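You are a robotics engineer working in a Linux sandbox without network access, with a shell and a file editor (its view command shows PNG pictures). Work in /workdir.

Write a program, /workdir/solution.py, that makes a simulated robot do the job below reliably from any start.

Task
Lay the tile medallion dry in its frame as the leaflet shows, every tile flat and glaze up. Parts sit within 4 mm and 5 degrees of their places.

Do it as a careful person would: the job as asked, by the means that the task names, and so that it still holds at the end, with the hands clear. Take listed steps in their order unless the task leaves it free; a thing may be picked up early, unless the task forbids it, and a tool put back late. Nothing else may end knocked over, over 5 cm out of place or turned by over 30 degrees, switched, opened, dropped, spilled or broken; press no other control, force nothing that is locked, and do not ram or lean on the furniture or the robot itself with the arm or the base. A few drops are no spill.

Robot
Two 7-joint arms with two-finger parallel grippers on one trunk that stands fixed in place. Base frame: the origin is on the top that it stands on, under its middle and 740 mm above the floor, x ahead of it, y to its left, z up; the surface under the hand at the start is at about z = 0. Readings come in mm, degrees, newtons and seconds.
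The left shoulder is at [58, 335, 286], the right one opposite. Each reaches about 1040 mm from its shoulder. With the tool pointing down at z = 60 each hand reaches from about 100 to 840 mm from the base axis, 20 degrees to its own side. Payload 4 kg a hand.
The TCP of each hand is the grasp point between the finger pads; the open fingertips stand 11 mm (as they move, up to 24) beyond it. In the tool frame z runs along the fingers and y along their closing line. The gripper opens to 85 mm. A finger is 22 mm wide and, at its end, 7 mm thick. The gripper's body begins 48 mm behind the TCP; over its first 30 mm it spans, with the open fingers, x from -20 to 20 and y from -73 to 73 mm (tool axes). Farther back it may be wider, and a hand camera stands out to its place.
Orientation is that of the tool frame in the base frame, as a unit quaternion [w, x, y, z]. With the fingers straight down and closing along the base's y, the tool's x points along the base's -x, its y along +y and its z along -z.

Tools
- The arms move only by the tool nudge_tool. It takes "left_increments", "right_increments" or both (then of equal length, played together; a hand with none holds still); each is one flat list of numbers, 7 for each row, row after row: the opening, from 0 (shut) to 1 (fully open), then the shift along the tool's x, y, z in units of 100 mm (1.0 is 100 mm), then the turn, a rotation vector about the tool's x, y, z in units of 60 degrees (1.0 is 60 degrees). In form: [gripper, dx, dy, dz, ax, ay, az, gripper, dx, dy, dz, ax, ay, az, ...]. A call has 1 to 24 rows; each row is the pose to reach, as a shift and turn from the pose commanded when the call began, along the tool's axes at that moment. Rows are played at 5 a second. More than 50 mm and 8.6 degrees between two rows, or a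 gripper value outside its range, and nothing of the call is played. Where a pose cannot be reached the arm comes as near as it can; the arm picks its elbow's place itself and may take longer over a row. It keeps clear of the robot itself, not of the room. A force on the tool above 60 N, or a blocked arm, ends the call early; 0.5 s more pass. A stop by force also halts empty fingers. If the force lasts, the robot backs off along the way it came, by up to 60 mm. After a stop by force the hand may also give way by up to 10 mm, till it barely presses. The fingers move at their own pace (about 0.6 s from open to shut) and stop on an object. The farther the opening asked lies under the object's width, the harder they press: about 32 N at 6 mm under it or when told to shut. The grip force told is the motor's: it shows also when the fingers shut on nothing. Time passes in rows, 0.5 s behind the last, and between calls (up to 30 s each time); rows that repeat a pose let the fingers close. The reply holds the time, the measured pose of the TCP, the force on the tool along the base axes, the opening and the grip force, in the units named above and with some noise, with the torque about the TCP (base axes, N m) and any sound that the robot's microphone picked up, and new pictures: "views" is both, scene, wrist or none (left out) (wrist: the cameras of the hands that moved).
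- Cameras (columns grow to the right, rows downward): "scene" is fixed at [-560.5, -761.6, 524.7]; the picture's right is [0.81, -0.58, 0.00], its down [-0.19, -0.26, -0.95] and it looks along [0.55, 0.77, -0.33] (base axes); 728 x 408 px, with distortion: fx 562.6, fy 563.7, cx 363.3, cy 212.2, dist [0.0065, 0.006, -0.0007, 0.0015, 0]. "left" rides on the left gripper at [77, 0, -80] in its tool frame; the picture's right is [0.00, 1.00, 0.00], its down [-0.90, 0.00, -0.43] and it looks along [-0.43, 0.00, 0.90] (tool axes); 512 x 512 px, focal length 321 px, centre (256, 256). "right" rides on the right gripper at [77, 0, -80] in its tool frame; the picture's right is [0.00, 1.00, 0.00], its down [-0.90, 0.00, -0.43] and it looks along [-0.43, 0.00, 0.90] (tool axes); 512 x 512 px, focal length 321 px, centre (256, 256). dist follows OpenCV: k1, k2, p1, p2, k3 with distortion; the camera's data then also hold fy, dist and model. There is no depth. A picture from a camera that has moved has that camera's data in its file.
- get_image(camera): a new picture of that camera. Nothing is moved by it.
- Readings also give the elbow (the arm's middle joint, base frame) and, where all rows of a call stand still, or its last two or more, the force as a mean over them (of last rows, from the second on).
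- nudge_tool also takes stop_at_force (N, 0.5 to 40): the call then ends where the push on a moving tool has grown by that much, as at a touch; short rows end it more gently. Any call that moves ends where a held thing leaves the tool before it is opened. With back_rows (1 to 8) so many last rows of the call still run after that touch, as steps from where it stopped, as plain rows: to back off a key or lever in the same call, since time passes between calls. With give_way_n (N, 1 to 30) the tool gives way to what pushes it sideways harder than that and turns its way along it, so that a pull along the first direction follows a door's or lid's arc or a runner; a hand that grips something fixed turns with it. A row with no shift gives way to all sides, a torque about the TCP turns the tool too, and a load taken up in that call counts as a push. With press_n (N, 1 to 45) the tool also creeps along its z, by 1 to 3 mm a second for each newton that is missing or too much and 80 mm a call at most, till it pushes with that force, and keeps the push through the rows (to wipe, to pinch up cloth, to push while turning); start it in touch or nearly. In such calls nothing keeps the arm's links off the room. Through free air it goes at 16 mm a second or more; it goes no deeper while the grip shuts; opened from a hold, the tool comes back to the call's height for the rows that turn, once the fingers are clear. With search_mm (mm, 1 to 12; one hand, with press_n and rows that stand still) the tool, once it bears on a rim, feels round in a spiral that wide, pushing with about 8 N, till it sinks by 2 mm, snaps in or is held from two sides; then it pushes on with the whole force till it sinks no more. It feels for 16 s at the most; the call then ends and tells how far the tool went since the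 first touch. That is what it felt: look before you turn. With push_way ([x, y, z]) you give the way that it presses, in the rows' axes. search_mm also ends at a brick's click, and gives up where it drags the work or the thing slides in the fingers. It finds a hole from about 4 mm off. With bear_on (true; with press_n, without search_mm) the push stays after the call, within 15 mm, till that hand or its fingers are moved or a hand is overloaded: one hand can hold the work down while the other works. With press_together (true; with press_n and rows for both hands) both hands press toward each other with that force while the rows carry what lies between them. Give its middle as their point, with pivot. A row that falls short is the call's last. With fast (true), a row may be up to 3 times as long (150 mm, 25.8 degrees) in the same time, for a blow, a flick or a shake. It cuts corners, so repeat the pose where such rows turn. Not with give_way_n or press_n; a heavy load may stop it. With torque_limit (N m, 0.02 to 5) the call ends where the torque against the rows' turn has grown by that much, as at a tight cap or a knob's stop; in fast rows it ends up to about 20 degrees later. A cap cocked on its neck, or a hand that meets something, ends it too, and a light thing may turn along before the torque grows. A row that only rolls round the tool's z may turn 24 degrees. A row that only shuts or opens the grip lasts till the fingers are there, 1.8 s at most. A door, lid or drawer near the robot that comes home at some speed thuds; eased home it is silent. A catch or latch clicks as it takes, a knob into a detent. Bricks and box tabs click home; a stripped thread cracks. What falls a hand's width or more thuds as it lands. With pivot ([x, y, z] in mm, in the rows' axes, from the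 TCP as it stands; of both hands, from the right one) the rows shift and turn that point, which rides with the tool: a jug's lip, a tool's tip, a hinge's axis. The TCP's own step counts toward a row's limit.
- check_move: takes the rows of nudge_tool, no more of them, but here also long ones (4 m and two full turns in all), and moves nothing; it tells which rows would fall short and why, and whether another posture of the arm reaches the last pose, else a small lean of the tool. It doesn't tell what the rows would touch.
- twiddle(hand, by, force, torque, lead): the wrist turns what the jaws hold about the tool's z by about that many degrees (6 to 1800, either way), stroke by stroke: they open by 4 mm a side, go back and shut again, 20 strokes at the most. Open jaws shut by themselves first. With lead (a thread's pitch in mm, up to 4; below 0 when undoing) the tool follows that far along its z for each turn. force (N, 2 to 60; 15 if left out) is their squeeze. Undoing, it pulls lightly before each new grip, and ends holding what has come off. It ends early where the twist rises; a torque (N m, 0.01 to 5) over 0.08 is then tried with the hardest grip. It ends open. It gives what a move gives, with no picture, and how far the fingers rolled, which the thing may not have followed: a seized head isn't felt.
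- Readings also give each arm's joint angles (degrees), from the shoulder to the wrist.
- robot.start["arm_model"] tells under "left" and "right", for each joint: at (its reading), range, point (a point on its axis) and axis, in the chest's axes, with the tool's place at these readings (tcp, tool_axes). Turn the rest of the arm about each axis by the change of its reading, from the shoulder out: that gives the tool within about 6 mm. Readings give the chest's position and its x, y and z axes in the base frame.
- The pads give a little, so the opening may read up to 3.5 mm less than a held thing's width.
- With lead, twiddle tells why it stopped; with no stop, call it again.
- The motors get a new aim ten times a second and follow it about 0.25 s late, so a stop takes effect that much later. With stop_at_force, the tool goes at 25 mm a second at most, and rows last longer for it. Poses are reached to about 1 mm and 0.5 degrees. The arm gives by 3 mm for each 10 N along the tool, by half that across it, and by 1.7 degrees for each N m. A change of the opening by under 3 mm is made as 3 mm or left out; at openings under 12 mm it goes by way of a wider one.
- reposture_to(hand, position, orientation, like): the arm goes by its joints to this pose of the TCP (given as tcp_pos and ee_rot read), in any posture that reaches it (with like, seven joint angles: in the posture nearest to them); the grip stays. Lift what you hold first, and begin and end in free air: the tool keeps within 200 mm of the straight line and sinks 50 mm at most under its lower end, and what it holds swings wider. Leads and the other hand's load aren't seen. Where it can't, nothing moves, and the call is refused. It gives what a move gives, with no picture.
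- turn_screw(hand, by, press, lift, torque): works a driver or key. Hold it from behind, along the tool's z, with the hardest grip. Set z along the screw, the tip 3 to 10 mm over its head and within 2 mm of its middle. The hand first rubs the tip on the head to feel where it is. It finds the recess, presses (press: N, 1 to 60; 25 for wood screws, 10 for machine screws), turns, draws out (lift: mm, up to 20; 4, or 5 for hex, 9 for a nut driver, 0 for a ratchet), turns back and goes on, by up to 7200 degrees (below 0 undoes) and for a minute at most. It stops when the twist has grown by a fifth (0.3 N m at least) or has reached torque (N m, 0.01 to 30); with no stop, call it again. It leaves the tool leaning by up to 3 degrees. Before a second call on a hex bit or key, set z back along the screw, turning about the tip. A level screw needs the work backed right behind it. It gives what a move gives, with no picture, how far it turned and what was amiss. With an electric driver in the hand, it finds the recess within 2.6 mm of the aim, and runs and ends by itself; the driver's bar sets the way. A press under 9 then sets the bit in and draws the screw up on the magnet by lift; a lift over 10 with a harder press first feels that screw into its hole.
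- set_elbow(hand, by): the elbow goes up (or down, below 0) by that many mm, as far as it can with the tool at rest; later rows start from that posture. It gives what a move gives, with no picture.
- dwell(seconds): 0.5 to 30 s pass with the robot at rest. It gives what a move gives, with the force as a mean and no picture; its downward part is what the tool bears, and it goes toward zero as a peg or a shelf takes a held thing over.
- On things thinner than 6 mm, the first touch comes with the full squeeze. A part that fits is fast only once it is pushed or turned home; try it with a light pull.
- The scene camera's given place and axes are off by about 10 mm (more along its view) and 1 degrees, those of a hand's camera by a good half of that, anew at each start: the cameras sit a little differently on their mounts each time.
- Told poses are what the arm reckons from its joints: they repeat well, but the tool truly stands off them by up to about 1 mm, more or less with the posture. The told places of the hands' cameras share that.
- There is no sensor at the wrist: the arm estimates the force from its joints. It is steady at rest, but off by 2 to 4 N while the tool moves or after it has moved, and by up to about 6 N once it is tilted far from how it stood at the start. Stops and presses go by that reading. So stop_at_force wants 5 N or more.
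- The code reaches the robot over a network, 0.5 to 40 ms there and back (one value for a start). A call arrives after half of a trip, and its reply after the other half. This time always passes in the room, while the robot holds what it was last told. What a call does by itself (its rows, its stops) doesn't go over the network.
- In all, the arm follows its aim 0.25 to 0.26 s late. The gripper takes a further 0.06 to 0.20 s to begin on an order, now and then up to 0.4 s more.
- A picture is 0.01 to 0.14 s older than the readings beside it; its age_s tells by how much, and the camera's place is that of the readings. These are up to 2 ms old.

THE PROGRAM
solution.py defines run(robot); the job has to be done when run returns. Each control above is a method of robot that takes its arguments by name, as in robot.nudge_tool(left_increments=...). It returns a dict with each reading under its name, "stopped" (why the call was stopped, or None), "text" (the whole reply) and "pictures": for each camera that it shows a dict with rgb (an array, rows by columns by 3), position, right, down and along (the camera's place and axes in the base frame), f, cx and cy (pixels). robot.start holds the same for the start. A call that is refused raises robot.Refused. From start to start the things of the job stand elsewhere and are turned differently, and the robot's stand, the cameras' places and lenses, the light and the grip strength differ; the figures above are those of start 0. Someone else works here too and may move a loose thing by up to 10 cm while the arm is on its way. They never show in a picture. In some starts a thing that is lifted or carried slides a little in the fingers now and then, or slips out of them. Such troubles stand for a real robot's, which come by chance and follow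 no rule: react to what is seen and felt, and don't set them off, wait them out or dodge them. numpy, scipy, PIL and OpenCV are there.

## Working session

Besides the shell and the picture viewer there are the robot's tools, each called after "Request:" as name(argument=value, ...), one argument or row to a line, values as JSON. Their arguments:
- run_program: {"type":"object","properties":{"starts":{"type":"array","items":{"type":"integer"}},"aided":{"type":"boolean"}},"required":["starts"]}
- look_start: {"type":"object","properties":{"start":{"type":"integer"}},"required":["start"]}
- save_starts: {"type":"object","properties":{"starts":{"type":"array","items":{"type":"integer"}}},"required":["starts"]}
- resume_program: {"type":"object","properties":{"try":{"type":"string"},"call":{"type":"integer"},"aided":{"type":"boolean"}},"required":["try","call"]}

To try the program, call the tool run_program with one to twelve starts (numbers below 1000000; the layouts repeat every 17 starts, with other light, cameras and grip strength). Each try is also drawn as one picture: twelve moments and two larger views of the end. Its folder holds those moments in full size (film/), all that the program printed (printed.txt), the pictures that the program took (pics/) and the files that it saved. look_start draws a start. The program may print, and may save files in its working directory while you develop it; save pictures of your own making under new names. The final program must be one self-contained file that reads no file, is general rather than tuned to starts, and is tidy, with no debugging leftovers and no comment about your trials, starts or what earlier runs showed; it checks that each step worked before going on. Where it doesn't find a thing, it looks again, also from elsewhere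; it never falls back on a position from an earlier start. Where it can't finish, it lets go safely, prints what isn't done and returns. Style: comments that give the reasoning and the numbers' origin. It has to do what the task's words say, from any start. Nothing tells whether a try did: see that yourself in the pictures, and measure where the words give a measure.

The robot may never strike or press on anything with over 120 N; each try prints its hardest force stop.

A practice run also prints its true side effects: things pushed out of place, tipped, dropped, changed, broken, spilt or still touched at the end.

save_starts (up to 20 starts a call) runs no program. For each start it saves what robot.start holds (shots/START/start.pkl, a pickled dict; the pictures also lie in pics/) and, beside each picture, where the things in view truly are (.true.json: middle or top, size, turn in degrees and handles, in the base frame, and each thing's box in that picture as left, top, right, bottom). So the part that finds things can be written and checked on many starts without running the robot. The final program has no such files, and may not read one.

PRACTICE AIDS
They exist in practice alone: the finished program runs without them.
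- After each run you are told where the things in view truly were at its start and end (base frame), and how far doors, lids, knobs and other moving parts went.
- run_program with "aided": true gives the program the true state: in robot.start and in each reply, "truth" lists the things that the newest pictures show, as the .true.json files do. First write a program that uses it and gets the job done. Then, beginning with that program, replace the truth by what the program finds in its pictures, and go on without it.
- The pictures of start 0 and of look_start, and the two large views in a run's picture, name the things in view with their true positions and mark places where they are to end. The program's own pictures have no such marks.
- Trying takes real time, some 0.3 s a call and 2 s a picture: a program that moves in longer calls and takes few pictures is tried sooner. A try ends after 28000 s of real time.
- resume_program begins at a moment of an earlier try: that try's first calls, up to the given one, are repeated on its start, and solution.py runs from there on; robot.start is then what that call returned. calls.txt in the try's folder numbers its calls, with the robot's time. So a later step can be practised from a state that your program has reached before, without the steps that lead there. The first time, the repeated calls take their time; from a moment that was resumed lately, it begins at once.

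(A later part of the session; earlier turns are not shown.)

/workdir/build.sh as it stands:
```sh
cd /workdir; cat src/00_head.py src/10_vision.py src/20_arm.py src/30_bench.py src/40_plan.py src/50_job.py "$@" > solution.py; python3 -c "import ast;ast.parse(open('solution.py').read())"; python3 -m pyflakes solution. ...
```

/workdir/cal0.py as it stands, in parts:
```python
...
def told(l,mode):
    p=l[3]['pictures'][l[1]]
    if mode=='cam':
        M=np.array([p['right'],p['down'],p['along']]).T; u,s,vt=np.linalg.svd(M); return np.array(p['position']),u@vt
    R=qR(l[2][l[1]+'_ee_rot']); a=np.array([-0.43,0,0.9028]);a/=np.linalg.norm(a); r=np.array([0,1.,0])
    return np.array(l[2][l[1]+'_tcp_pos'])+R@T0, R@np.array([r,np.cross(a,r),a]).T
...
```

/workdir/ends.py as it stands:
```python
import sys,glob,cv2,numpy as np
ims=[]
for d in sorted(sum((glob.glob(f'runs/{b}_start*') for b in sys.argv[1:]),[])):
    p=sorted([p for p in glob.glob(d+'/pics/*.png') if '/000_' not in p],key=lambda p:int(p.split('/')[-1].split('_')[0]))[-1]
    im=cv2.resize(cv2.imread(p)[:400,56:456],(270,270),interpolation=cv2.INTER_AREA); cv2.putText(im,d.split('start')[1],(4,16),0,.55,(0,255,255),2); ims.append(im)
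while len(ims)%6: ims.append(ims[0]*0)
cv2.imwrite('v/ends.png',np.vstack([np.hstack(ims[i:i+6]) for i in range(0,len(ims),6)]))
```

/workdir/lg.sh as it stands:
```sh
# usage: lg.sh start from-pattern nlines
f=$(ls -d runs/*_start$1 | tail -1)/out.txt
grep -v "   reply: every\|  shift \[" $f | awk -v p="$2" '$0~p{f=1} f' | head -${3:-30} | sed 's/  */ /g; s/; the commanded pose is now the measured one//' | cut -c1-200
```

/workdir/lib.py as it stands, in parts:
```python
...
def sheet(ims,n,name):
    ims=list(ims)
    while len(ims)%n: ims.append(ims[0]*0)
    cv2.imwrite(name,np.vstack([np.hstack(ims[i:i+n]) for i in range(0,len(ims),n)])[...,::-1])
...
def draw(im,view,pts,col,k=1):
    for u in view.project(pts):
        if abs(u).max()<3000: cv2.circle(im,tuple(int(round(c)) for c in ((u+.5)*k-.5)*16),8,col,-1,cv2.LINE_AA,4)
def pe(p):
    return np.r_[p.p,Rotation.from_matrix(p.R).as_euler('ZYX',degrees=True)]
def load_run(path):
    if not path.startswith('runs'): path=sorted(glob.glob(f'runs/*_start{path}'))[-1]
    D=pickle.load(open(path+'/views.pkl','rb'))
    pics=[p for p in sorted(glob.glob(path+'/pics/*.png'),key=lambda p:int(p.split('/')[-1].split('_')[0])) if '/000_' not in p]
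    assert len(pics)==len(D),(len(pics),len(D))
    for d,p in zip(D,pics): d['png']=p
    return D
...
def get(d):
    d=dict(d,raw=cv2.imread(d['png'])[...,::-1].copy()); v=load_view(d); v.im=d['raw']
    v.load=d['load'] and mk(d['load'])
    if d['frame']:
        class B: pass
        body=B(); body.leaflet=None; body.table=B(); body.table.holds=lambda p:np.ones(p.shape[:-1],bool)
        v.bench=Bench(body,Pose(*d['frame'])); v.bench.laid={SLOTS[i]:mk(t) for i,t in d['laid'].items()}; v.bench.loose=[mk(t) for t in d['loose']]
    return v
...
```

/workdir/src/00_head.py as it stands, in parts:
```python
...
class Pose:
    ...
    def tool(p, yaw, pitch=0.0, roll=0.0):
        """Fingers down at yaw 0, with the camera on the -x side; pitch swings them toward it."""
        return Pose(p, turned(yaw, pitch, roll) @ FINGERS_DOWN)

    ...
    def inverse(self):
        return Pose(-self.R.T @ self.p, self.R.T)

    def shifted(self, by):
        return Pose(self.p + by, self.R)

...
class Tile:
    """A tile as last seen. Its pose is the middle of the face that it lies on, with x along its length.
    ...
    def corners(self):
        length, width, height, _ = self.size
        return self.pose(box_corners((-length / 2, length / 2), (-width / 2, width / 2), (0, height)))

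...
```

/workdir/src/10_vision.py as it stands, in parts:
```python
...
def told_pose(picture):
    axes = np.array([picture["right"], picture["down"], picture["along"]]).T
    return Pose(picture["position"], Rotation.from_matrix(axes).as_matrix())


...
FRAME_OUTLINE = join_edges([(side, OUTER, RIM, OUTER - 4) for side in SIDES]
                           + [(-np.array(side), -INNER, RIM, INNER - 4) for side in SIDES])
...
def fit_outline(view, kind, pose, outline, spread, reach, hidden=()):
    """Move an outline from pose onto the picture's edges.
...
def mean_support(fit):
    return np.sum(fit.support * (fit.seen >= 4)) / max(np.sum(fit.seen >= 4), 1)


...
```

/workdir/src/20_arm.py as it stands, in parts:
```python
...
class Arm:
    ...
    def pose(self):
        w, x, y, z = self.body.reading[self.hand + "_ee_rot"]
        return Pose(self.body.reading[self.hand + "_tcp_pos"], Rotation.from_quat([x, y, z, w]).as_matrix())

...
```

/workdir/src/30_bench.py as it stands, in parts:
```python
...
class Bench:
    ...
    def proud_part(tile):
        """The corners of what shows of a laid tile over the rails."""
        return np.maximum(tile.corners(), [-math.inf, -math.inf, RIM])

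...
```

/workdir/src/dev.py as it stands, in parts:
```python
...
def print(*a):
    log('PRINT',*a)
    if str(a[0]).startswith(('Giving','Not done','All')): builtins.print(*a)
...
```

```bash
cd /workdir && python3 ends.py 027 && cp v/ends.png v/ends27.png && sh build.sh src/dev.py && sed -n 1,330p src/10_vision.py
```

```text
2194 solution.py
# ---------------------------------------------------------------------------------------------
# Pictures
# ---------------------------------------------------------------------------------------------

# Pictures are balanced so that the blue table top has this colour; that cancels the cast and the
# brightness of each camera, and all colour limits below are relative to it.
TABLE_RGB = np.array([105.0, 125.0, 147.0], np.float32)

# Per kind, weights on red, green and blue that make it brighter than what it may lie next to.
# Glare adds white, which weights that sum to 0 cancel. Brown needs a second set against wood.
CONTRAST = {
    "green": [(-0.7, 1.2, -0.5)],
    "cream": [(0.2, 1.0, -0.4)],
    "star": [(-0.5, -0.4, 0.9)],
    "pencil": [(1.0, -0.8, -0.2), (-0.2, -0.5, 0.7)],
    "wood": [(1.0, 0.0, -0.4)],
}


class Camera:
    """A hand camera: where it is told to be on the tool, and how far it is off that."""

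    def __init__(self, picture, tool):
        self.mount = tool.inverse() * told_pose(picture)
        self.error = np.zeros(6)
        self.calibrated = False
        self.table_rgb = TABLE_RGB

    def balance(self, views):
        """Take the table's colour as the commonest one on the table just before the robot."""
        x, y = np.meshgrid(np.arange(120, 480, 6.0), np.arange(-360, 360, 6.0))
        points = np.stack([x, y, 0 * x], -1).reshape(-1, 3)
        samples = []
        for view in views:
            uv = view.project(points)
            u, v = uv[view.shows(uv)].round().astype(int).T
            samples.append(cv2.boxFilter(view.raw, cv2.CV_32F, (3, 3))[v, u])
        logs = np.log(np.vstack(samples) + 4.0)
        hue = logs[:, [0, 2]] - logs[:, [1]]
        mode = np.median(hue, axis=0)
        for radius in (0.15, 0.1, 0.06, 0.06):
            near = np.linalg.norm(hue - mode, axis=1) < radius
            mode = hue[near].mean(0)
        self.table_rgb = (np.exp(np.median(logs[near], axis=0)) - 4.0).astype(np.float32)


def told_pose(picture):
    axes = np.array([picture["right"], picture["down"], picture["along"]]).T
    return Pose(picture["position"], Rotation.from_matrix(axes).as_matrix())


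class View:
    """One picture of a hand camera."""

    def __init__(self, camera, picture, opening):
        self.camera, self.opening = camera, opening
        self.raw = np.ascontiguousarray(picture["rgb"], np.uint8)
        self.told = told_pose(picture)
        self.tool = self.told * camera.mount.inverse()
        self.f = float(picture["f"])
        self.centre = np.array([picture["cx"], picture["cy"]]) - 0.5
        self.refresh()

    def refresh(self):
        """Take up the camera's latest calibration, and mask the gripper."""
        self.pose = self.told.varied(self.camera.error)
        self.rgb = self.raw * (TABLE_RGB / self.camera.table_rgb)
        self.open = np.ones(self.raw.shape[:2], np.uint8)
        gap, tip = self.opening / 2, tip_reach(self.opening)
        slack = 1.2 if self.camera.calibrated else 7.0
        self.hide(self.tool(box_corners((-38, 38), (-45, 45), (-70, -52))))
        for side in (-1, 1):
            pad = box_corners((-11 - slack, 11 + slack), (gap - slack, gap + 7 + slack), (tip - 39, tip + slack))
            back = box_corners((-9 - slack, 9 + slack), (gap + 6, gap + 15 + slack), (tip - 39, tip - 5))
            links = np.vstack([box_corners((-20, 20), (gap + 1 - slack, gap + 38), (tip - 38 + slack,)),
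                               box_corners((-20, 20), (5, 75), (-55,))])
            for part in (pad, back, links):
                self.hide(self.tool(part * [1, side, 1]))

    def hide(self, corners, mask=None):
        uv = np.clip(self.project(corners), -3000, 3000).round().astype(np.int32)
        cv2.fillConvexPoly(self.open if mask is None else mask, cv2.convexHull(uv), 0)

    def project(self, points, pose=None):
        pose = pose or self.pose
        q = (np.asarray(points, float) - pose.p) @ pose.R
        return q[..., :2] / np.maximum(q[..., 2:], 1.0) * self.f + self.centre

    def shows(self, uv, mask=None):
        mask = self.open if mask is None else mask
        rows, columns = mask.shape
        u, v = uv[..., 0], uv[..., 1]
        inside = (u > 2) & (v > 2) & (u < columns - 3) & (v < rows - 3)
        return inside & (mask[np.clip(v, 0, rows - 1).astype(int), np.clip(u, 0, columns - 1).astype(int)] > 0)

    def sample(self, image, points):
        """The image at a two-dimensional array of points, and which of them it shows."""
        uv = np.clip(self.project(points), -9, 9999).astype(np.float32)
        return cv2.remap(image, uv, None, cv2.INTER_LINEAR), self.shows(uv)

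    def classes(self):
        """For each material, from 0 to 1, how much each pixel looks like it."""
        logs = np.log((cv2.GaussianBlur(self.rgb, (0, 0), 0.8) + 4.0) / (TABLE_RGB + 4.0))
        red, light, blue = logs[..., 0] - logs[..., 1], logs[..., 1], logs[..., 2] - logs[..., 1]
        # Against the table, (red, blue) is about (-0.3, -0.35) for green, (0.2, -0.3) for
        # cream, (0.45, -0.6) for wood, (0.5, -0.2) for brown and (0.15, -0.16) for grey.
        # Glare draws each of them toward grey, and brown by way of mauve, at (0.2, -0.1).
        wood = ramp(red, 0.25, 0.35) * ramp(blue, -0.33, -0.43)
        brown = np.maximum(ramp(red, 0.14, 0.26) * ramp(red + blue, -0.05, 0.05),
                           ramp(red, 0.12, 0.18) * ramp(red + blue, 0.04, 0.10))
        return {
            "table": ramp(np.hypot(red, blue), 0.16, 0.10) * ramp(light, -1.5, -1.2),
            "wood": wood * ramp(light, -0.9, -0.6),
            "green": ramp(blue, -0.08, -0.16) * ramp(red, 0.08, 0.01),
            "cream": ramp(blue, -0.12, -0.2) * ramp(red, 0.06, 0.12) * (1 - wood) * ramp(light, -0.05, 0.15),
            "pencil": brown * (1 - wood) * ramp(light, 0.3, 0.1),
            "star": ramp(blue, 0.07, 0.16),
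            "white": ramp(light, 0.1, 0.35),
        }


class Grid:
    """A level raster, rows along y and columns along x, on which pictures are laid out."""

    def __init__(self, low, high, cell):
        self.low, self.cell = np.array(low, float), cell
        self.xy = np.stack(np.meshgrid(np.arange(low[0], high[0], cell), np.arange(low[1], high[1], cell)), -1)

    def points(self, z):
        return np.dstack([self.xy, np.full(self.xy.shape[:2], z)])

    def best_pose(self, layers, yaws, score):
        """Where and how turned a pattern of boxes fits best, as (score, x, y, yaw).

        score is given a function mean(layer, length, width, dx, dy), which averages a layer over a
        box of the pattern for all of the pattern's places at once.
        """
        rows, columns = self.xy.shape[:2]
        side = int(math.hypot(rows, columns)) + 2
        best = (-math.inf, 0.0, 0.0, 0.0)
        for yaw in yaws:
            back = np.zeros((2, 3))
            back[:, :2] = turned(yaw)[:2, :2]
            back[:, 2] = np.array([columns, rows]) / 2 - back[:, :2] @ [side / 2, side / 2]
            upright = [cv2.warpAffine(layer.astype(np.float32), back, (side, side),
                                      flags=cv2.INTER_LINEAR | cv2.WARP_INVERSE_MAP) for layer in layers]

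            def mean(layer, length, width, dx=0.0, dy=0.0):
                box = tuple(2 * int(extent / self.cell / 2) + 1 for extent in (length, width))
                means = cv2.blur(upright[layer], box, borderType=cv2.BORDER_CONSTANT)
                return np.roll(means, (-round(dy / self.cell), -round(dx / self.cell)), (0, 1))

            _, top, _, where = cv2.minMaxLoc(score(mean))
            if top > best[0]:
                best = (top, *(self.low + self.cell * (back @ [*where, 1])), yaw)
        return best


def work_area(cell):
    """All of the table that the arms can get at."""
    return Grid((-200, -900), (1200, 900), cell)


def ring_mean(mean, layer, length, width, band):
    """The mean over a band round a box."""
    inner, outer = length * width, (length + 2 * band) * (width + 2 * band)
    return (mean(layer, length + 2 * band, width + 2 * band) * outer
            - mean(layer, length, width) * inner) / (outer - inner)


# ---------------------------------------------------------------------------------------------
# Finding things by their colour and shape, to a few millimetres
# ---------------------------------------------------------------------------------------------

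def find_frame(views):
    """The frame as a square ring of wood, or None. Its turn is known to a quarter only."""
    grid = work_area(4.0)
    wood, seen = 0.0, 0.01
    for view in views:
        layer, shown = view.sample(view.classes()["wood"], grid.points(RIM))
        wood, seen = wood + layer * shown, seen + shown

    def score(mean):
        sides = ([mean(0, 2 * INNER, 20, 0, s * 100) for s in (-1, 1)]
                 + [mean(0, 20, 2 * INNER, s * 100) for s in (-1, 1)])
        return (np.mean(sides, 0) + np.min(sides, 0)) / 2 - mean(0, 150, 150)

    fit, x, y, yaw = grid.best_pose([wood / seen], np.arange(0, 90, 2.0), score)
    return Pose.level(x, y, 0, yaw) if fit > 0.25 else None


def turn_to_top(frame, views):
    """The frame's pose turned so that its y points at the rail with the dark lettering."""
    u, v = np.meshgrid(np.arange(-36, 36, 0.5), np.arange(INNER + 4, OUTER - 4, 0.5))
    strip = np.dstack([u, v, np.full(u.shape, RIM)])
    choices = [frame.spun(turn) for turn in (0, 90, 180, 270)]
    ink = []
    for choice in choices:
        shares = [0.0]
        for view in views:
            red, shown = view.sample(view.rgb[..., 0], choice(strip))
            if shown.all():
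                shares.append(np.mean(red < 0.62 * np.percentile(red, 70)))
        ink.append(np.median(shares[1:] or shares))
    order = np.argsort(ink)
    if ink[order[-1]] < ink[order[-2]] + 0.04:
        return None
    return choices[order[-1]]


class Table:
    """Where pictures show the table bare, and its whole top as the convex hull of that."""

    def __init__(self, views):
        self.grid = work_area(4.0)
        self.bare = np.zeros(self.grid.xy.shape[:2], np.float32)
        for view in views:
            layer, shown = view.sample(view.classes()["table"], self.grid.points(0))
            self.bare = np.maximum(self.bare, layer * shown)
        solid = cv2.morphologyEx((self.bare > 0.5).astype(np.uint8), cv2.MORPH_OPEN, np.ones((7, 7), np.uint8))
        outlines, _ = cv2.findContours(solid, cv2.RETR_EXTERNAL, cv2.CHAIN_APPROX_SIMPLE)
        self.top = np.zeros_like(solid)
        if outlines:
            cv2.fillConvexPoly(self.top, cv2.convexHull(max(outlines, key=cv2.contourArea)), 1)

    def holds(self, points):
        cells = np.round((points[..., :2] - self.grid.low) / self.grid.cell).astype(int)
        inside = np.clip(cells, 0, np.array(self.top.shape[::-1]) - 1)
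        return (self.top[inside[..., 1], inside[..., 0]] > 0) & np.all(cells == inside, -1)


def find_leaflet(table, frame):
    """The middle of the leaflet's lower edge, with x pointing out of its face, or None.

    It is the patch of its size that hides the table while the table shows before and beside it.
    """
    def score(mean):
        before = mean(0, 16, LEAFLET_WIDTH, 12)
        behind = mean(0, 24, LEAFLET_WIDTH - 10, -14) + mean(0, 110, LEAFLET_WIDTH - 10, -60)
        beside = [mean(0, 50, 24, -25, s * (LEAFLET_WIDTH / 2 + 16)) for s in (-1, 1)]
        frame_before = mean(1, 400, 440, 320) > 1e-4
        return ((before + beside[0] + beside[1]) / 3 - behind) * frame_before

    # It stands to be read by one who works at the frame, so the frame's middle lies before it.
    middle = np.linalg.norm(table.grid.xy - frame.p[:2], axis=-1) < 10
    fit, x, y, yaw = table.grid.best_pose([table.bare, middle], np.arange(0, 360, 2.0), score)
    return Pose.level(x, y, 0, yaw) if fit > 0.55 else None


def find_tiles(view, kind, grid, ground, allowed, known):
    """The tiles of a kind that a picture shows, lying at the ground's height in a raster's allowed cells.

    known lists the corners of tiles of that kind that are not wanted; a wanted one may overlap them.
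    """
    found = []
    length, width, height, _ = SIZES[kind]
    points = grid.points(ground + (height if kind != "pencil" else 0.7 * height))
    classes, unknown = view.classes(), np.ones_like(view.open)
    for corners in known:
        view.hide(corners, unknown)
    sampled, shown = view.sample(np.dstack([classes[kind], classes["white"], classes["table"], unknown]), points)
    glaze, white, table, unknown = np.moveaxis(sampled * shown[..., None], -1, 0)
    # Glare can wash out most of a tile's colour, but on the bare table it still stands out.
    glare = (1 - table) * (1 - glaze) * shown * (ground == 0)
    glaze, overlap = glaze * allowed * unknown, glaze * (1 - unknown)
    blobs = cv2.morphologyEx((glaze + overlap > 0.5).astype(np.uint8), cv2.MORPH_CLOSE, np.ones((3, 3), np.uint8))
    _, labels, stats, _ = cv2.connectedComponentsWithStats(blobs)

    def score(mean):
        around = ring_mean(mean, 0, length + 4, width + 6, 8)
        if kind == "star":  # a blue border, and white in the middle
            return np.minimum(ring_mean(mean, 0, 37, 37, 6) / 0.85, 1.6 * mean(1, 22, 22)) - around
        washed = np.maximum(mean(3, length - 2, width - 2) - ring_mean(mean, 3, length + 4, width + 6, 8), 0)
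        own = mean(0, length - 2, width - 2)
        return own + 0.6 * (np.minimum(mean(2, length - 2, width - 2), own) + washed) - around

    shares = np.bincount(labels.ravel(), unknown.ravel()) * grid.cell ** 2 / (length * width)
    for label, ((column, row, columns, rows, _), share) in enumerate(zip(stats, shares)):
        if label == 0 or not 0.25 < share < 6:
            continue
        pad = int((20 + length * max(0.0, 1 - share)) / grid.cell)
        window = np.s_[max(row - pad, 0):row + rows + pad, max(column - pad, 0):column + columns + pad]
        xy = grid.xy[window]
        patch = Grid(xy[0, 0], xy[-1, -1] + grid.cell / 2, grid.cell)
        rest = glaze[window] * cv2.dilate((labels[window] == label).astype(np.uint8), np.ones((3, 3), np.uint8))
        # Tiles of one kind that touch make one blob: take them out of it one by one.
        for _ in range(3):
            layers = [rest, white[window], overlap[window], glare[window]]
            yaw = patch.best_pose(layers, np.arange(0, 90 if kind == "star" else 180, 5.0), score)[3]
            fit, x, y, yaw = patch.best_pose(layers, yaw + np.arange(-3, 3.1, 1.0), score)
            if fit < 0.55:
                break
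            tile = Tile(kind, Pose.level(x, y, 0, yaw), fit)
            covered = tile.distance(patch.points(0)) < 3
            tile.pose = tile.pose.at_height(np.mean(ground[window][covered]))
            rest = rest * ~covered
            if view.shows(view.project(tile.corners())).mean() < 0.9:
                tile.score -= 0.3
            found.append(tile)
            if rest.sum() * grid.cell ** 2 < 0.5 * length * width:
                break
    return found


# ---------------------------------------------------------------------------------------------
# Measuring things by their edges, to a few tenths of a millimetre
# ---------------------------------------------------------------------------------------------

# Points on a thing's edges in its own axes, the level way out of it there, and the edge's number.
Outline = namedtuple("Outline", "points outward side")
Fit = namedtuple("Fit", "pose support seen misfit marks")


def join_edges(edges):
    """An outline from (outward direction, distance from the middle, height, half length) each."""
    points, outward, side = [], [], []
    for number, (normal, distance, z, half) in enumerate(edges):
        normal = np.array(normal, float)
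        along = np.linspace(-half, half, max(7, int(half / 1.5)))
        points.append(normal * distance + UP * z + np.outer(along, np.cross(UP, normal)))
        outward.append(np.tile(normal, (len(along), 1)))
        side.append(np.full(len(along), number))
    return Outline(np.vstack(points), np.vstack(outward), np.concatenate(side))


SIDES = ((1, 0, 0), (0, 1, 0), (-1, 0, 0), (0, -1, 0))
FRAME_OUTLINE = join_edges([(side, OUTER, RIM, OUTER - 4) for side in SIDES]
                           + [(-np.array(side), -INNER, RIM, INNER - 4) for side in SIDES])
```

View /workdir/v/ends27.png

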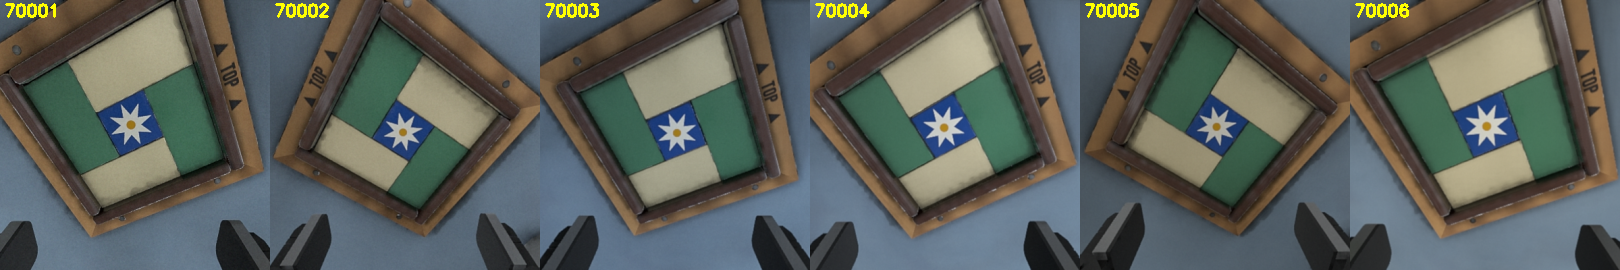

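Request:
run_program(
  starts=[70001,70002,70003],
)

```text
start 70001: the program ran to its end; ended at 607 s after 464 calls; force stops 0; side effects: none; picture: runs/028_start70001/film.png
truly, at the start (base frame, mm): blue star tile middle [399.0, -14.0, 5.0], turned -96.0 degrees; green wall tile middle [790.0, 258.0, 5.0], turned 95.0 degrees; brown pencil tile middle [533.0, -80.0, 10.0], turned -33.0 degrees; cream wall tile middle [366.0, 210.0, 5.0], turned 134.0 degrees; brown pencil tile middle [779.0, 34.0, 10.0], turned 35.0 degrees; green wall tile middle [173.0, 286.0, 5.0], turned 60.0 degrees; brown pencil tile middle [293.0, 50.0, 10.0], turned -48.0 degrees; cream wall tile middle [942.0, 188.0, 5.0], turned -141.0 degrees; brown pencil tile middle [164.0, 52.0, 10.0], turned -67.0 degrees; leaflet middle [594.0, -250.0, 133.0], turned -178.0 degrees
truly, at the end (base frame, mm): blue star tile middle [560.0, 89.0, 17.0], turned -180.0 degrees; green wall tile middle [535.0, 40.0, 17.0], turned 180.0 degrees; brown pencil tile middle [552.0, 7.0, 22.0], turned 0.0 degrees; cream wall tile middle [609.0, 65.0, 17.0], turned 90.0 degrees; brown pencil tile middle [477.0, 96.0, 22.0], turned 90.0 degrees; green wall tile middle [586.0, 138.0, 17.0], turned -180.0 degrees; brown pencil tile middle [643.0, 82.0, 22.0], turned -90.0 degrees; cream wall tile middle [510.0, 114.0, 17.0], turned -90.0 degrees; brown pencil tile middle [567.0, 171.0, 22.0], turned 0.0 degrees
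All nine tiles lie in their places.

start 70002: the program ran to its end; ended at 622 s after 483 calls; force stops 0; side effects: none; picture: runs/028_start70002/film.png
truly, at the start (base frame, mm): blue star tile middle [393.0, -209.0, 5.0], turned -59.0 degrees; brown pencil tile middle [311.0, 429.0, 10.0], turned 51.0 degrees; brown pencil tile middle [460.0, 90.0, 10.0], turned -87.0 degrees; green wall tile middle [308.0, -323.0, 5.0], turned -15.0 degrees; brown pencil tile middle [188.0, -255.0, 10.0], turned -87.0 degrees; cream wall tile middle [266.0, 268.0, 5.0], turned -38.0 degrees; brown pencil tile middle [348.0, -489.0, 10.0], turned 141.0 degrees; leaflet middle [629.0, -94.0, 133.0], turned -92.0 degrees
truly, at the end (base frame, mm): blue star tile middle [309.0, -40.0, 17.0], turned 90.0 degrees; green wall tile middle [260.0, -16.0, 17.0], turned -90.0 degrees; brown pencil tile middle [303.0, -123.0, 22.0], turned -180.0 degrees; cream wall tile middle [285.0, -91.0, 17.0], turned 0.0 degrees; brown pencil tile middle [392.0, -48.0, 22.0], turned -90.0 degrees; green wall tile middle [360.0, -66.0, 17.0], turned -90.0 degrees; brown pencil tile middle [318.0, 42.0, 22.0], turned 0.0 degrees; cream wall tile middle [335.0, 9.0, 17.0], turned -180.0 degrees; brown pencil tile middle [228.0, -34.0, 22.0], turned -90.0 degrees
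All nine tiles lie in their places.

start 70003: the program ran to its end; ended at 569 s after 430 calls; force stops 0; side effects: none; picture: runs/028_start70003/film.png
truly, at the start (base frame, mm): blue star tile middle [369.0, -26.0, 5.0], turned -176.0 degrees; green wall tile middle [145.0, 418.0, 5.0], turned -2.0 degrees; brown pencil tile middle [309.0, 488.0, 10.0], turned 155.0 degrees; cream wall tile middle [99.0, 168.0, 5.0], turned 40.0 degrees; brown pencil tile middle [470.0, 585.0, 10.0], turned 7.0 degrees; green wall tile middle [301.0, 61.0, 5.0], turned -165.0 degrees; brown pencil tile middle [207.0, -260.0, 10.0], turned 154.0 degrees; cream wall tile middle [190.0, 590.0, 5.0], turned 11.0 degrees; brown pencil tile middle [175.0, -70.0, 10.0], turned -135.0 degrees; leaflet middle [603.0, 294.0, 133.0], turned -83.0 degrees
truly, at the end (base frame, mm): blue star tile middle [311.0, 260.0, 17.0], turned -180.0 degrees; green wall tile middle [262.0, 286.0, 17.0], turned -90.0 degrees; brown pencil tile middle [304.0, 177.0, 22.0], turned -180.0 degrees; cream wall tile middle [336.0, 310.0, 17.0], turned 0.0 degrees; brown pencil tile middle [392.0, 252.0, 22.0], turned 90.0 degrees; green wall tile middle [360.0, 235.0, 17.0], turned -90.0 degrees; brown pencil tile middle [228.0, 268.0, 22.0], turned -90.0 degrees; cream wall tile middle [285.0, 209.0, 17.0], turned 0.0 degrees; brown pencil tile middle [318.0, 342.0, 22.0], turned 0.0 degrees
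All nine tiles lie in their places.
```

```bash
cd /workdir && grep -H "PRINT" runs/028_*/out.txt | cut -c1-200; sed -n 331,480p src/10_vision.py; cat show.py
```

```text
runs/028_start70001/out.txt:[84 126s v21] PRINT Setback: the fingers shut to 42 mm on the green tile.
runs/028_start70001/out.txt:[464 607s v84] PRINT All nine tiles lie in their places.
runs/028_start70002/out.txt:[161 224s v36] PRINT Setback: the right arm was stopped (stopped in row 11 (right hand): the held thing left the tool; the commanded pose is now the measured one).
runs/028_start70002/out.txt:[413 531s v80] PRINT Setback: the right pencil tile stopped 17 mm over the floor.
runs/028_start70002/out.txt:[438 562s v83] PRINT Setback: the left arm was stopped (stopped in row 4 (left hand): the held thing left the tool; the commanded pose is now the measured one).
runs/028_start70002/out.txt:[483 622s v90] PRINT All nine tiles lie in their places.
runs/028_start70003/out.txt:[430 569s v80] PRINT All nine tiles lie in their places.
def tile_outline(tile, view, feet):
    """A tile's rounded top edges where the view grazes them; with feet, a side in view counts too."""
    length, width, height, radius = tile.size
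    eye = tile.pose.inverse()(view.pose.p)
    edges = []
    for side in SIDES:
        distance, half = (length / 2, width / 2) if side[0] else (width / 2, length / 2)
        graze = math.atan2(distance - eye @ side, eye[2] - height)
        if graze < 0:
            edges.append((side, distance, 0.0 if feet else height - radius, half - radius - 1))
        else:
            edges.append((side, distance - radius * (1 - math.cos(graze)),
                          height - radius * (1 - math.sin(graze)), half - radius - 1))
    return join_edges(edges)


def trace_edges(view, kind, mask, pose, outline, reach):
    """Look across each outline point, up to reach pixels off, for the steepest fall in contrast."""
    uv = view.project(pose(outline.points))
    along = view.project(pose(outline.points + np.cross(UP, outline.outward))) - uv
    along /= np.linalg.norm(along, axis=1, keepdims=True) + 1e-9
    normal = along[:, ::-1] * [1, -1]
    normal *= np.sign(np.sum((view.project(pose(outline.points + outline.outward)) - uv) * normal, 1))[:, None]
    offsets = np.arange(-reach - 3, reach + 3.01, 0.25)
    across = uv[:, None] + normal[:, None] * offsets[:, None]
    profile = np.mean([cv2.remap(view.rgb, np.clip(across + along[:, None] * step, -9, 9999).astype(np.float32), None,
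                                 cv2.INTER_LINEAR, borderMode=cv2.BORDER_REPLICATE) for step in (-2, -1, 0, 1, 2)], 0)
    fall = np.max(-4 * gaussian_filter1d(profile @ np.array(CONTRAST[kind]).T, 2.5, axis=1, order=1), axis=2)
    peaks = (fall >= np.roll(fall, 1, 1)) & (fall > np.roll(fall, -1, 1)) & (np.abs(offsets) <= reach)
    best = np.argmax(fall * peaks * np.exp(-0.5 * (offsets / reach) ** 2), axis=1).clip(1, len(offsets) - 2)
    rows = np.arange(len(uv))
    before, peak, after = fall[rows, best - 1], fall[rows, best], fall[rows, best + 1]
    offset = offsets[best] + 0.125 * np.clip((after - before) / (2 * peak - before - after + 1e-6), -1, 1)
    spots = uv + normal * offset[:, None]
    shown = view.shows(uv + 2 * normal, mask) & view.shows(uv - 2 * normal, mask)
    # The grain alone makes falls of up to about 1.5 grey levels a pixel.
    return spots, normal, shown, shown & view.shows(spots, mask) & peaks[rows, best] & (peak > 2.0)


def fit_outline(view, kind, pose, outline, spread, reach, hidden=()):
    """Move an outline from pose onto the picture's edges.

    spread is how far the pose may be off along and about each of its axes, and reach how far its
    edges may be, in mm. hidden lists the corners of things in the way. The result tells, edge by
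    edge, how many points are in view and what share of these lies on an edge of the picture.
    """
    mask = view.open.copy()
    for corners in hidden:
        view.hide(corners, mask)
    scale = view.f / np.linalg.norm(pose.p - view.pose.p)
    # Rounded edges blur by 0.6 mm, and a pencil tile's flanks mirror their surroundings for twice that.
    blur = max(1.2, scale * (1.3 if kind == "pencil" else 0.65))
    # An edge's points share their errors, so each edge counts as one point good to a third of that.
    weight = 3 / blur / np.sqrt(np.bincount(outline.side))[outline.side]
    spread, x = np.array(spread, float), np.zeros(6)
    for reach in np.maximum(reach * scale / np.array([1, 2, 4, 8]), 1.5 + blur):
        spots, normal, shown, good = trace_edges(view, kind, mask, pose.varied(x), outline, reach)

        def misses(x):
            return np.sum((view.project(pose.varied(x)(outline.points)) - spots) * normal, 1)

        for width in np.maximum(reach / np.array([1.5, 3, 4]), blur):
            miss = misses(x)
            slope = np.stack([(misses(x + step) - miss) / 0.01 for step in np.eye(6) * 0.01], 1)
            trust = good * weight ** 2 / (1 + (miss / width) ** 2) ** 2
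            x -= np.linalg.solve(slope.T * trust @ slope + np.diag(spread ** -2),
                                 slope.T * trust @ miss + x / spread ** 2)
    on_edge = good & (np.abs(misses(x)) < blur)
    seen = np.bincount(outline.side, shown)
    support = np.bincount(outline.side, on_edge) / np.maximum(seen, 1)
    off = np.where(good, np.minimum(np.abs(misses(x)), 1.5 * blur), 1.5 * blur)
    misfit = np.sum(shown * (weight * off) ** 2) + np.sum((x / spread) ** 2)
    return Fit(pose.varied(x), support, seen, misfit, (outline.points[on_edge], spots[on_edge], normal[on_edge]))


def fit_tile(view, tile, spread, reach, hidden=()):
    """A side that faces the camera may look like the glaze or lie in shadow, so try it both ways."""
    fits = [fit_outline(view, tile.kind, tile.pose, tile_outline(tile, view, feet), spread, reach, hidden)
            for feet in (True, False)]
    return min(fits, key=lambda fit: fit.misfit)


def clay_tint(view, tile, ys):
    """How yellow the yellowest of some lines along a pencil tile's upper face is.

    Green less blue, which glare leaves alone, is up to 5 for the glaze and from 13 for bare clay.
    """
    x, y = np.meshgrid(np.arange(-78, 78, 2.0), ys)
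    rgb, shown = view.sample(view.rgb, tile.pose(np.dstack([x, y, np.full(x.shape, tile.size.height - 1.5)])))
    tints = np.max((rgb[..., 1] - rgb[..., 2]) * shown, 0)[shown[len(ys) // 2]]
    return np.median(tints) if len(tints) else 0.0


def shows_underside(view, tile):
    return tile.kind == "pencil" and clay_tint(view, tile, [0.0]) > 9


def glaze_side(view, tile):
    """1 or -1: along which way of its y a toppled pencil tile has its top. Its foot's 2 mm are bare."""
    foot = np.arange(7.0, 11.0, 0.5)
    return 1 if clay_tint(view, tile, -foot) > clay_tint(view, tile, foot) else -1


def mean_support(fit):
    return np.sum(fit.support * (fit.seen >= 4)) / max(np.sum(fit.seen >= 4), 1)


def quality(fit):
    """The mean support of the edges in view; 0 unless they pin the thing down both ways."""
    support = fit.support * (fit.seen >= 4)
    return mean_support(fit) if min(support[0::2].max(), support[1::2].max()) >= 0.5 else 0.0


def calibrate(views, frame):
    """Find each camera's error on its mount from pictures of the frame with the hand turned.

    Returns the frame's pose, or None if the pictures are too few or do not agree.
    """
    marks = []
    for view in views:
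        fit = fit_outline(view, "wood", frame, FRAME_OUTLINE, (15, 15, 15, 2, 2, 3), 22)
        fit = fit_outline(view, "wood", fit.pose, FRAME_OUTLINE, (8, 8, 8, 2, 2, 2), 7)
        if quality(fit) > 0.6 and np.sum(fit.support * fit.seen > 15) >= 5:
            marks.append((view, *fit.marks))
    used = [view.camera for view, *_ in marks]
    cameras = list(dict.fromkeys(view.camera for view in views))
    if any(used.count(camera) < 3 for camera in cameras):
        return None

    def unpack(x):
        return frame.varied([x[0], x[1], 0, 0, 0, x[2]]), dict(zip(cameras, x[3:].reshape(-1, 6)))

    def misses(x):
        pose, errors = unpack(x)
        each = [np.sum((view.project(pose(points), view.told.varied(errors[view.camera])) - spots) * normal, 1)
                for view, points, spots, normal in marks]
        # A mount is good to about 6 mm and 0.6 degrees; that settles what the pictures leave open.
        return np.concatenate(each + [2 * error / [6, 6, 10, 0.6, 0.6, 0.6] for error in errors.values()])

    result = least_squares(misses, np.concatenate([np.zeros(3)] + [camera.error for camera in cameras]), loss="soft_l1")
    if np.median(np.abs(result.fun)) > 1.5:
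        return None
    frame, errors = unpack(result.x)
    for camera in cameras:
        camera.error, camera.calibrated = errors[camera], True
    return frame


exec(open('lib.py').read())
D=load_run(sys.argv[1]); ims=[label(get(D[int(i)]).im,f"{i} {D[int(i)]['tag']}") for i in sys.argv[2:]]
sheet(ims,min(len(ims),3),'v/a.png')
```

```bash
cd /workdir && sh lg.sh 70002 "top pencil" 90 | grep -v "feel\|level" | cut -c1-170; grep "shift" runs/028_start70002/out.txt | sed 's/  */ /g' | tail -22
```

```text
[272 361s v57] ===== top pencil tile
[276 364s v58] pick left cost 0.1 [459.9 89.4 -0.1 92.6 0. 0. ] grip 8.0 [0. 0.] final 
[290 379s v60] load 12.7 [ -8.4 0. -11.8 0. 0. 0. ] at [459.9 88.1 40.2 92.7 0.1 0.1] 
[292 382s v61] load 12.7 [ -8.4 0. -11.8 0. 0. 0. ] at [393.9 -50.8 39.8 90. 0.1 0.1] 
[294 384s v62] load 12.7 [ -8.4 0. -11.8 0. 0. 0. ] at [394.6 -50.4 25.8 90.1 0.1 0.1] 
[307 402s v63] laid top pencil tile [-0.1 0.4] -0.0 [392.2 -47.6] 
[307 402s v63] ===== left pencil tile
[311 405s v64] pick left cost 0.6 [ 187.8 -255.5 -0.1 92.8 0. 0. ] grip 6.0 [ 0. -5.] final 
[322 418s v66] load 12.7 [ -9.2 0. -10.9 0. 5. 0. ] at [ 186.8 -256.3 39.5 93. 0.1 0.4] 
[324 422s v67] load 12.7 [ -9.2 0. -10.9 0. 5. 0. ] at [ 319. 43.9 39.3 -179.9 -0.4 -0.1] 
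[328 426s v68] load 12.7 [ -9.2 0. -10.9 0. 5. 0. ] at [ 320.1 42.9 25.4 -180. 0. 0.1] 
[341 444s v69] laid left pencil tile [-0. -0.] 0.0 [316.8 41.4] 
[341 444s v69] ===== bottom pencil tile
[347 451s v70] pick right cost 1.4 [ 348.4 -488.7 -0.1 141.2 0. 0. ] grip -4.0 [ 0. -5.] final 
[360 465s v72] load 13.2 [ 0.2 0. -12. 0. 5. 0. ] at [ 348.7 -488.7 40. 141.3 0.1 -0.1] 
[363 471s v73] load 12.7 [ 0.2 0. -12. 0. 5. 0. ] at [222.6 -31.5 40.7 -90.1 0. -0.1] 
[367 474s v74] load 12.7 [ 0.2 0. -12. 0. 5. 0. ] at [224.3 -31.3 26.7 -89.6 -0.2 0.3] 
[381 492s v75] laid bottom pencil tile [-0. -0.2] 0.0 [227.7 -33.6] 
[381 492s v75] ===== right pencil tile
[388 501s v76] pick left cost 2.0 [ 311.4 428. -0.1 -129.1 0. 0. ] grip -13.0 [ 0. -5.] final 
[402 516s v78] load 12.7 [ 10. 0. -13.2 0. 5. 0. ] at [ 311.4 424.6 40.3 -129.2 -0.2 0.1] 
[405 523s v79] load 12.7 [ 10. 0. -13.2 0. 5. 0. ] at [ 301.3 -127.3 40.3 180. -0.1 0.5] 
[409 527s v80] load 12.7 [ 10. 0. -13.2 0. 5. 0. ] at [ 301.7 -128. 35.6 180. 0.1 0. ] 
[413 531s v80] PRINT Setback: the right pencil tile stopped 17 mm over the floor.
[419 542s v80] put down [ 310.9 -210.7 -180. ]
[424 546s v81] laid upper green tile [0.3 0.3] 0.4 [360.2 -66. ] 
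[424 546s v81] laid star tile [-0.4 -0.7] 0.0 [309.2 -40.2] 
[424 546s v81] laid left cream tile [0.2 0.1] 0.3 [335. 9.2] 
[424 546s v81] laid lower green tile [ 0.3 -0.2] 0.2 [259.7 -15.9] 
[424 546s v81] laid right cream tile [ 1.3 -0.3] 0.1 [284.6 -92. ] 
[424 546s v81] laid top pencil tile [0.1 0.6] 0.0 [392.5 -47.8] 
[424 546s v81] laid left pencil tile [-0.2 0.2] 0.0 [317.1 41.5] 
[424 546s v81] laid bottom pencil tile [ 0. -0.2] 0.0 [227.6 -33.7] 
[424 546s v81] ===== right pencil tile
[428 549s v82] pick left cost 0.1 [ 314.4 -211.2 -0.1 179.9 0. 0. ] grip 8.0 [0. 0.] final 
[438 562s v83] stopped: stopped in row 4 (left hand): the held thing left the tool
[438 562s v83] PRINT Setback: the left arm was stopped (stopped in row 4 (left hand): the held thing left the tool).
[440 564s v83] ===== right pencil tile
[445 571s v84] pick left cost 0.2 [ 314. -203.1 -0.1 -2.6 0. -0. ] grip 8.0 [0. 0.] final 
[456 584s v86] load 13.2 [ -8.2 0. -10.7 0. 0. 0. ] at [ 313.4 -202.2 40.1 -2.3 0.2 0.1] 
[460 592s v87] load 12.7 [ -8.2 0. -10.7 0. 0. 0. ] at [ 301.6 -127.9 40.7 179.9 -0.1 -0. ] 
[462 593s v88] load 12.7 [ -8.2 0. -10.7 0. 0. 0. ] at [ 301.7 -127.9 35.8 180. -0.3 0.1] 
[478 614s v89] laid right pencil tile [2. 1.] 0.1 [ 303.9 -124.6] 
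[481 617s v90] laid upper green tile [0.3 0.3] 0.6 [360.2 -66. ] 
[481 617s v90] laid star tile [-0. -0.7] -0.0 [309.2 -40.7] 
[481 617s v90] laid left cream tile [0.5 0.1] 0.4 [335. 8.8] 
[481 617s v90] laid lower green tile [ 0.5 -0. ] -0.0 [259.8 -16.1] 
[481 617s v90] laid right cream tile [0.5 0.1] -0.0 [285. -91.2] 
[481 617s v90] laid top pencil tile [0.2 0.7] 0.0 [392.6 -47.9] 
[481 617s v90] laid left pencil tile [-0.3 0.6] 0.0 [317.4 41.6] 
[481 617s v90] laid bottom pencil tile [ 0. -0.3] -0.0 [227.6 -33.7] 
[481 617s v90] laid right pencil tile [1.8 0.8] 0.1 [ 303.7 -124.4] 
[483 622s v90] PRINT All nine tiles lie in their places.
[483 622s v90] END []
[483 622s v90] real 282 MB 251
[228 307s v49] shift [-1.2 -0. 0.3 -0.1 -0.1 -0. ]
[252 337s v53] shift [ 0.4 0.6 -0.1 -0. 0. 0. ]
[254 339s v54] shift [ 0.2 0.6 -0.1 -0.1 0. 0. ]
[261 346s v55] shift [ 0.1 0.4 -0. -0.1 0. 0. ]
[269 359s v56] shift [ 0.1 0.5 0. -0. 0. 0. ]
[272 361s v57] shift [ 0.4 0.2 -0. -0.1 -0. -0. ]
[292 382s v61] shift [ 0.2 0.2 0. -0. -0. 0. ]
[294 384s v62] shift [-0.1 0. 0. -0. -0. 0. ]
[307 402s v63] shift [ 0.1 0.1 -0.1 -0.1 -0.1 -0. ]
[324 422s v67] shift [ 0.5 0.7 -0. -0.1 -0. -0. ]
[328 426s v68] shift [ 0.4 1. -0. -0.1 -0. -0. ]
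[341 444s v69] shift [ 0.6 0.2 -0. -0.1 -0. -0. ]
[363 471s v73] shift [ 0.6 0.2 -0. 0. 0. 0. ]
[367 474s v74] shift [ 0.6 0.4 -0. 0. 0. -0. ]
[381 492s v75] shift [-0.9 -0. 0.1 0. -0. -0. ]
[405 523s v79] shift [-0.3 -0. -0. -0. 0. -0. ]
[409 527s v80] shift [-0.4 0.3 -0. -0. 0. -0. ]
[424 546s v81] shift [ 0.5 0.1 -0.1 -0.1 0. 0. ]
[460 592s v87] shift [-0.1 0. -0. -0. 0. -0. ]
[462 593s v88] shift [-0.2 0. -0. -0. 0. -0. ]
[478 614s v89] shift [-0.2 -0.2 -0. -0. 0. 0. ]
[481 617s v90] shift [ 0.3 0.3 -0.2 -0. -0. 0. ]
```

```bash
cd /workdir && cat lib.py | head -60; ls runs/027_start70002/pics/*.png | wc -l; cat runs/027_start70002/pics/$(ls runs/027_start70002/pics | grep json | tail -1)
```

```text
import pickle,glob,json,time,sys
exec(open('/workdir/src/00_head.py').read()+open('/workdir/src/10_vision.py').read())
np.set_printoptions(suppress=True,precision=2,linewidth=170)
def load_view(d,error=None):
    cam=Camera.__new__(Camera); cam.mount=Pose(*d['mount']); cam.error=d['error'].copy() if error is None else error; cam.calibrated=d['cal']; cam.table_rgb=d['table']
    told=Pose(*d['told'])
    pic=dict(rgb=d['raw'],position=told.p,right=told.R[:,0],down=told.R[:,1],along=told.R[:,2],f=d.get('f',321.0),cx=256,cy=256)
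    return View(cam,pic,d['opening'])
def sheet(ims,n,name):
    ims=list(ims)
    while len(ims)%n: ims.append(ims[0]*0)
    cv2.imwrite(name,np.vstack([np.hstack(ims[i:i+n]) for i in range(0,len(ims),n)])[...,::-1])
def label(im,t):
    im=np.ascontiguousarray(im); cv2.putText(im,str(t),(5,18),0,.55,(255,255,0),2); return im
def draw(im,view,pts,col,k=1):
    for u in view.project(pts):
        if abs(u).max()<3000: cv2.circle(im,tuple(int(round(c)) for c in ((u+.5)*k-.5)*16),8,col,-1,cv2.LINE_AA,4)
def pe(p):
    return np.r_[p.p,Rotation.from_matrix(p.R).as_euler('ZYX',degrees=True)]
def load_run(path):
    if not path.startswith('runs'): path=sorted(glob.glob(f'runs/*_start{path}'))[-1]
    D=pickle.load(open(path+'/views.pkl','rb'))
    pics=[p for p in sorted(glob.glob(path+'/pics/*.png'),key=lambda p:int(p.split('/')[-1].split('_')[0])) if '/000_' not in p]
    assert len(pics)==len(D),(len(pics),len(D))
    for d,p in zip(D,pics): d['png']=p
    return D
def mk(t): return Tile(t[0],Pose(*t[1:3]),roll=0 if len(t)<4 else 90 if t[3] is True or t[3] is np.True_ else int(t[3]))
def get(d):
    d=dict(d,raw=cv2.imread(d['png'])[...,::-1].copy()); v=load_view(d); v.im=d['raw']
    v.load=d['load'] and mk(d['load'])
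    if d['frame']:
        class B: pass
        body=B(); body.leaflet=None; body.table=B(); body.table.holds=lambda p:np.ones(p.shape[:-1],bool)
        v.bench=Bench(body,Pose(*d['frame'])); v.bench.laid={SLOTS[i]:mk(t) for i,t in d['laid'].items()}; v.bench.loose=[mk(t) for t in d['loose']]
    return v
exec(open('/workdir/src/30_bench.py').read())
99
{"position": [342.6, -91.0, 247.9], "right": [-0.8309, -0.5565, 0.0033], "down": [-0.5005, 0.7499, 0.4326], "along": [-0.2432, 0.3578, -0.9016], "f": 321.0, "cx": 256.0, "cy": 256.0, "age_s": 0.036}
```

```bash
cd /workdir && cat > contact.py <<'EOF'
import sys,glob,cv2,numpy as np
d=glob.glob(f'runs/{sys.argv[1]}')[0]; a,b=int(sys.argv[2]),int(sys.argv[3]); s=int(sys.argv[4]) if len(sys.argv)>4 else 160
ps=sorted([p for p in glob.glob(d+'/pics/*.png') if '/000_' not in p],key=lambda p:int(p.split('/')[-1].split('_')[0]))
ims=[]
for i,p in list(enumerate(ps))[a:b]:
    im=cv2.resize(cv2.imread(p),(s,s),interpolation=cv2.INTER_AREA); cv2.putText(im,f"{i} {p.split('/')[-1][:-4]}",(2,12),0,.42,(0,255,255),1); ims.append(im)
n=1600//s
while len(ims)%n: ims.append(ims[0]*0)
cv2.imwrite('v/a.png',np.vstack([np.hstack(ims[i:i+n]) for i in range(0,len(ims),n)]))
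EOF
python3 contact.py 027_start70002 56 96
```

```text
(no output)
```

View /workdir/v/a.png

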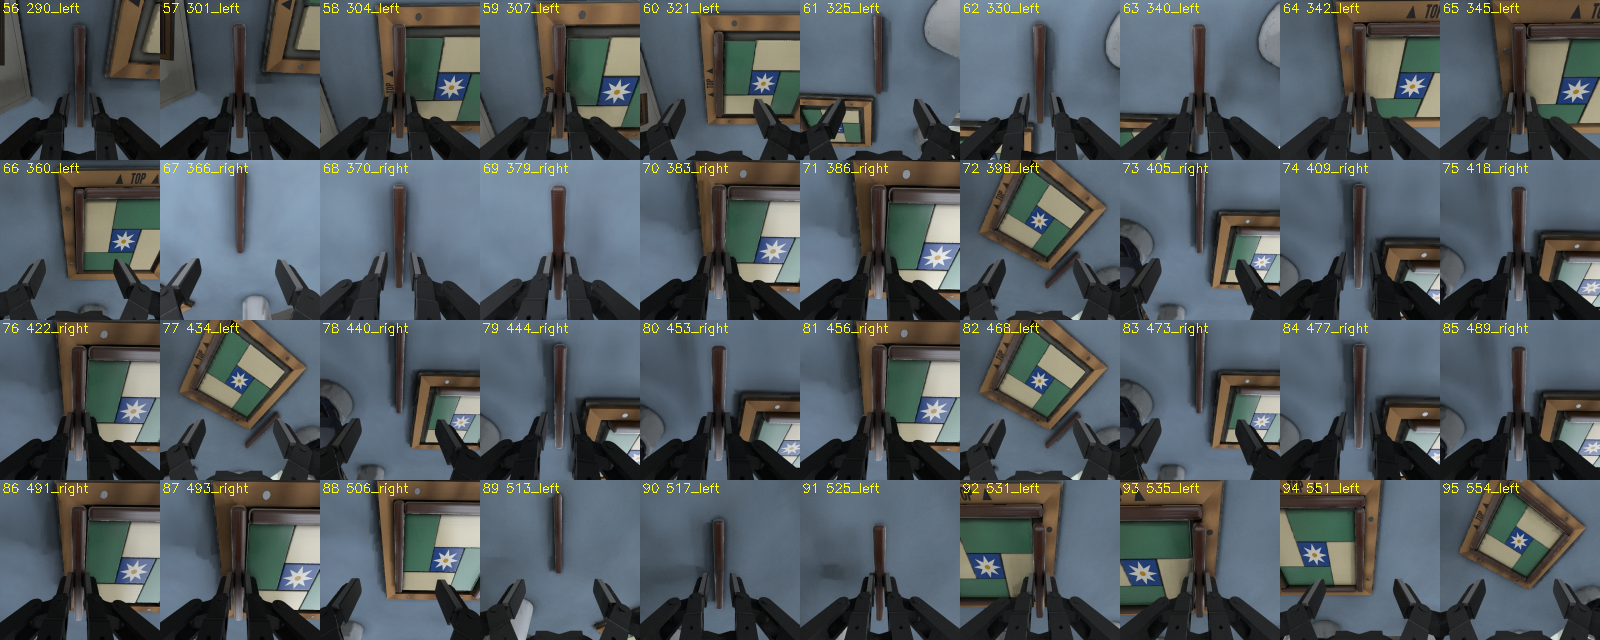

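```bash
cd /workdir && cat > t_shift.py <<'EOF'
exec(open('lib.py').read())
D=load_run('runs/028_start70002')
ref=D[73]; print(ref['hand'],ref['tag'])
d0='runs/027_start70002/pics/'
ims=[]
for name in ('383_right','386_right','422_right','456_right','491_right','493_right'):
    j=json.load(open(d0+name+'.json')); told=told_pose(j)
    d=dict(ref,png=d0+name+'.png',told=(told.p,told.R)); v=get(d)
    b=v.bench; load=Tile('pencil',Grip0 if 0 else v.load.pose)
    # the grip was about 8 mm off the middle
    load.pose=load.pose.shifted([0,0,0])
    hidden=[b.proud_part(t) for t in b.laid.values()]+[v.tool(load.corners())]
    fit=fit_outline(v,'wood',b.frame,FRAME_OUTLINE,(1.2,1.2,0.3,0.15,0.15,0.6),3.5,hidden)
    print(name,fit.seen,fit.support,round(mean_support(fit),2),pe(b.frame.inverse()*fit.pose))
    im=cv2.resize(v.im,None,fx=1.5,fy=1.5); draw(im,v,fit.pose(FRAME_OUTLINE.points),(255,0,0),1.5); draw(im,v,fit.pose(fit.marks[0]),(0,255,0),1.5); ims.append(im)
sheet(ims[1:3],2,'v/a.png')
EOF
python3 t_shift.py
```

```text
right new
383_right [ 1.  0. 29. 38.  0.  0. 29.  0.] [1.   0.   1.   1.   0.   0.   0.62 0.  ] 0.87 [-0.96 -0.    0.02 -0.01  0.   -0.  ]
386_right [ 0.  0. 10. 34.  0.  0. 24.  0.] [0.   0.   1.   1.   0.   0.   0.54 0.  ] 0.85 [-0.98  0.14  0.   -0.06 -0.   -0.  ]
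422_right [ 1.  0. 33. 38.  0.  0. 26.  0.] [1.   0.   1.   1.   0.   0.   0.27 0.  ] 0.76 [-1.05  0.19  0.01 -0.01 -0.   -0.  ]
456_right [ 1.  0. 21. 38.  0.  0. 29.  0.] [1.   0.   1.   1.   0.   0.   0.83 0.  ] 0.94 [-1.07  0.33  0.02 -0.   -0.   -0.  ]
491_right [ 0.  0. 33. 38.  0.  0. 26.  0.] [0.   0.   1.   1.   0.   0.   0.04 0.  ] 0.68 [-0.79  0.3  -0.    0.01 -0.01  0.  ]
493_right [ 0.  0. 27. 33.  0.  0. 23.  0.] [0.   0.   1.   1.   0.   0.   0.87 0.  ] 0.96 [-1.02  0.02  0.01  0.    0.   -0.  ]
```

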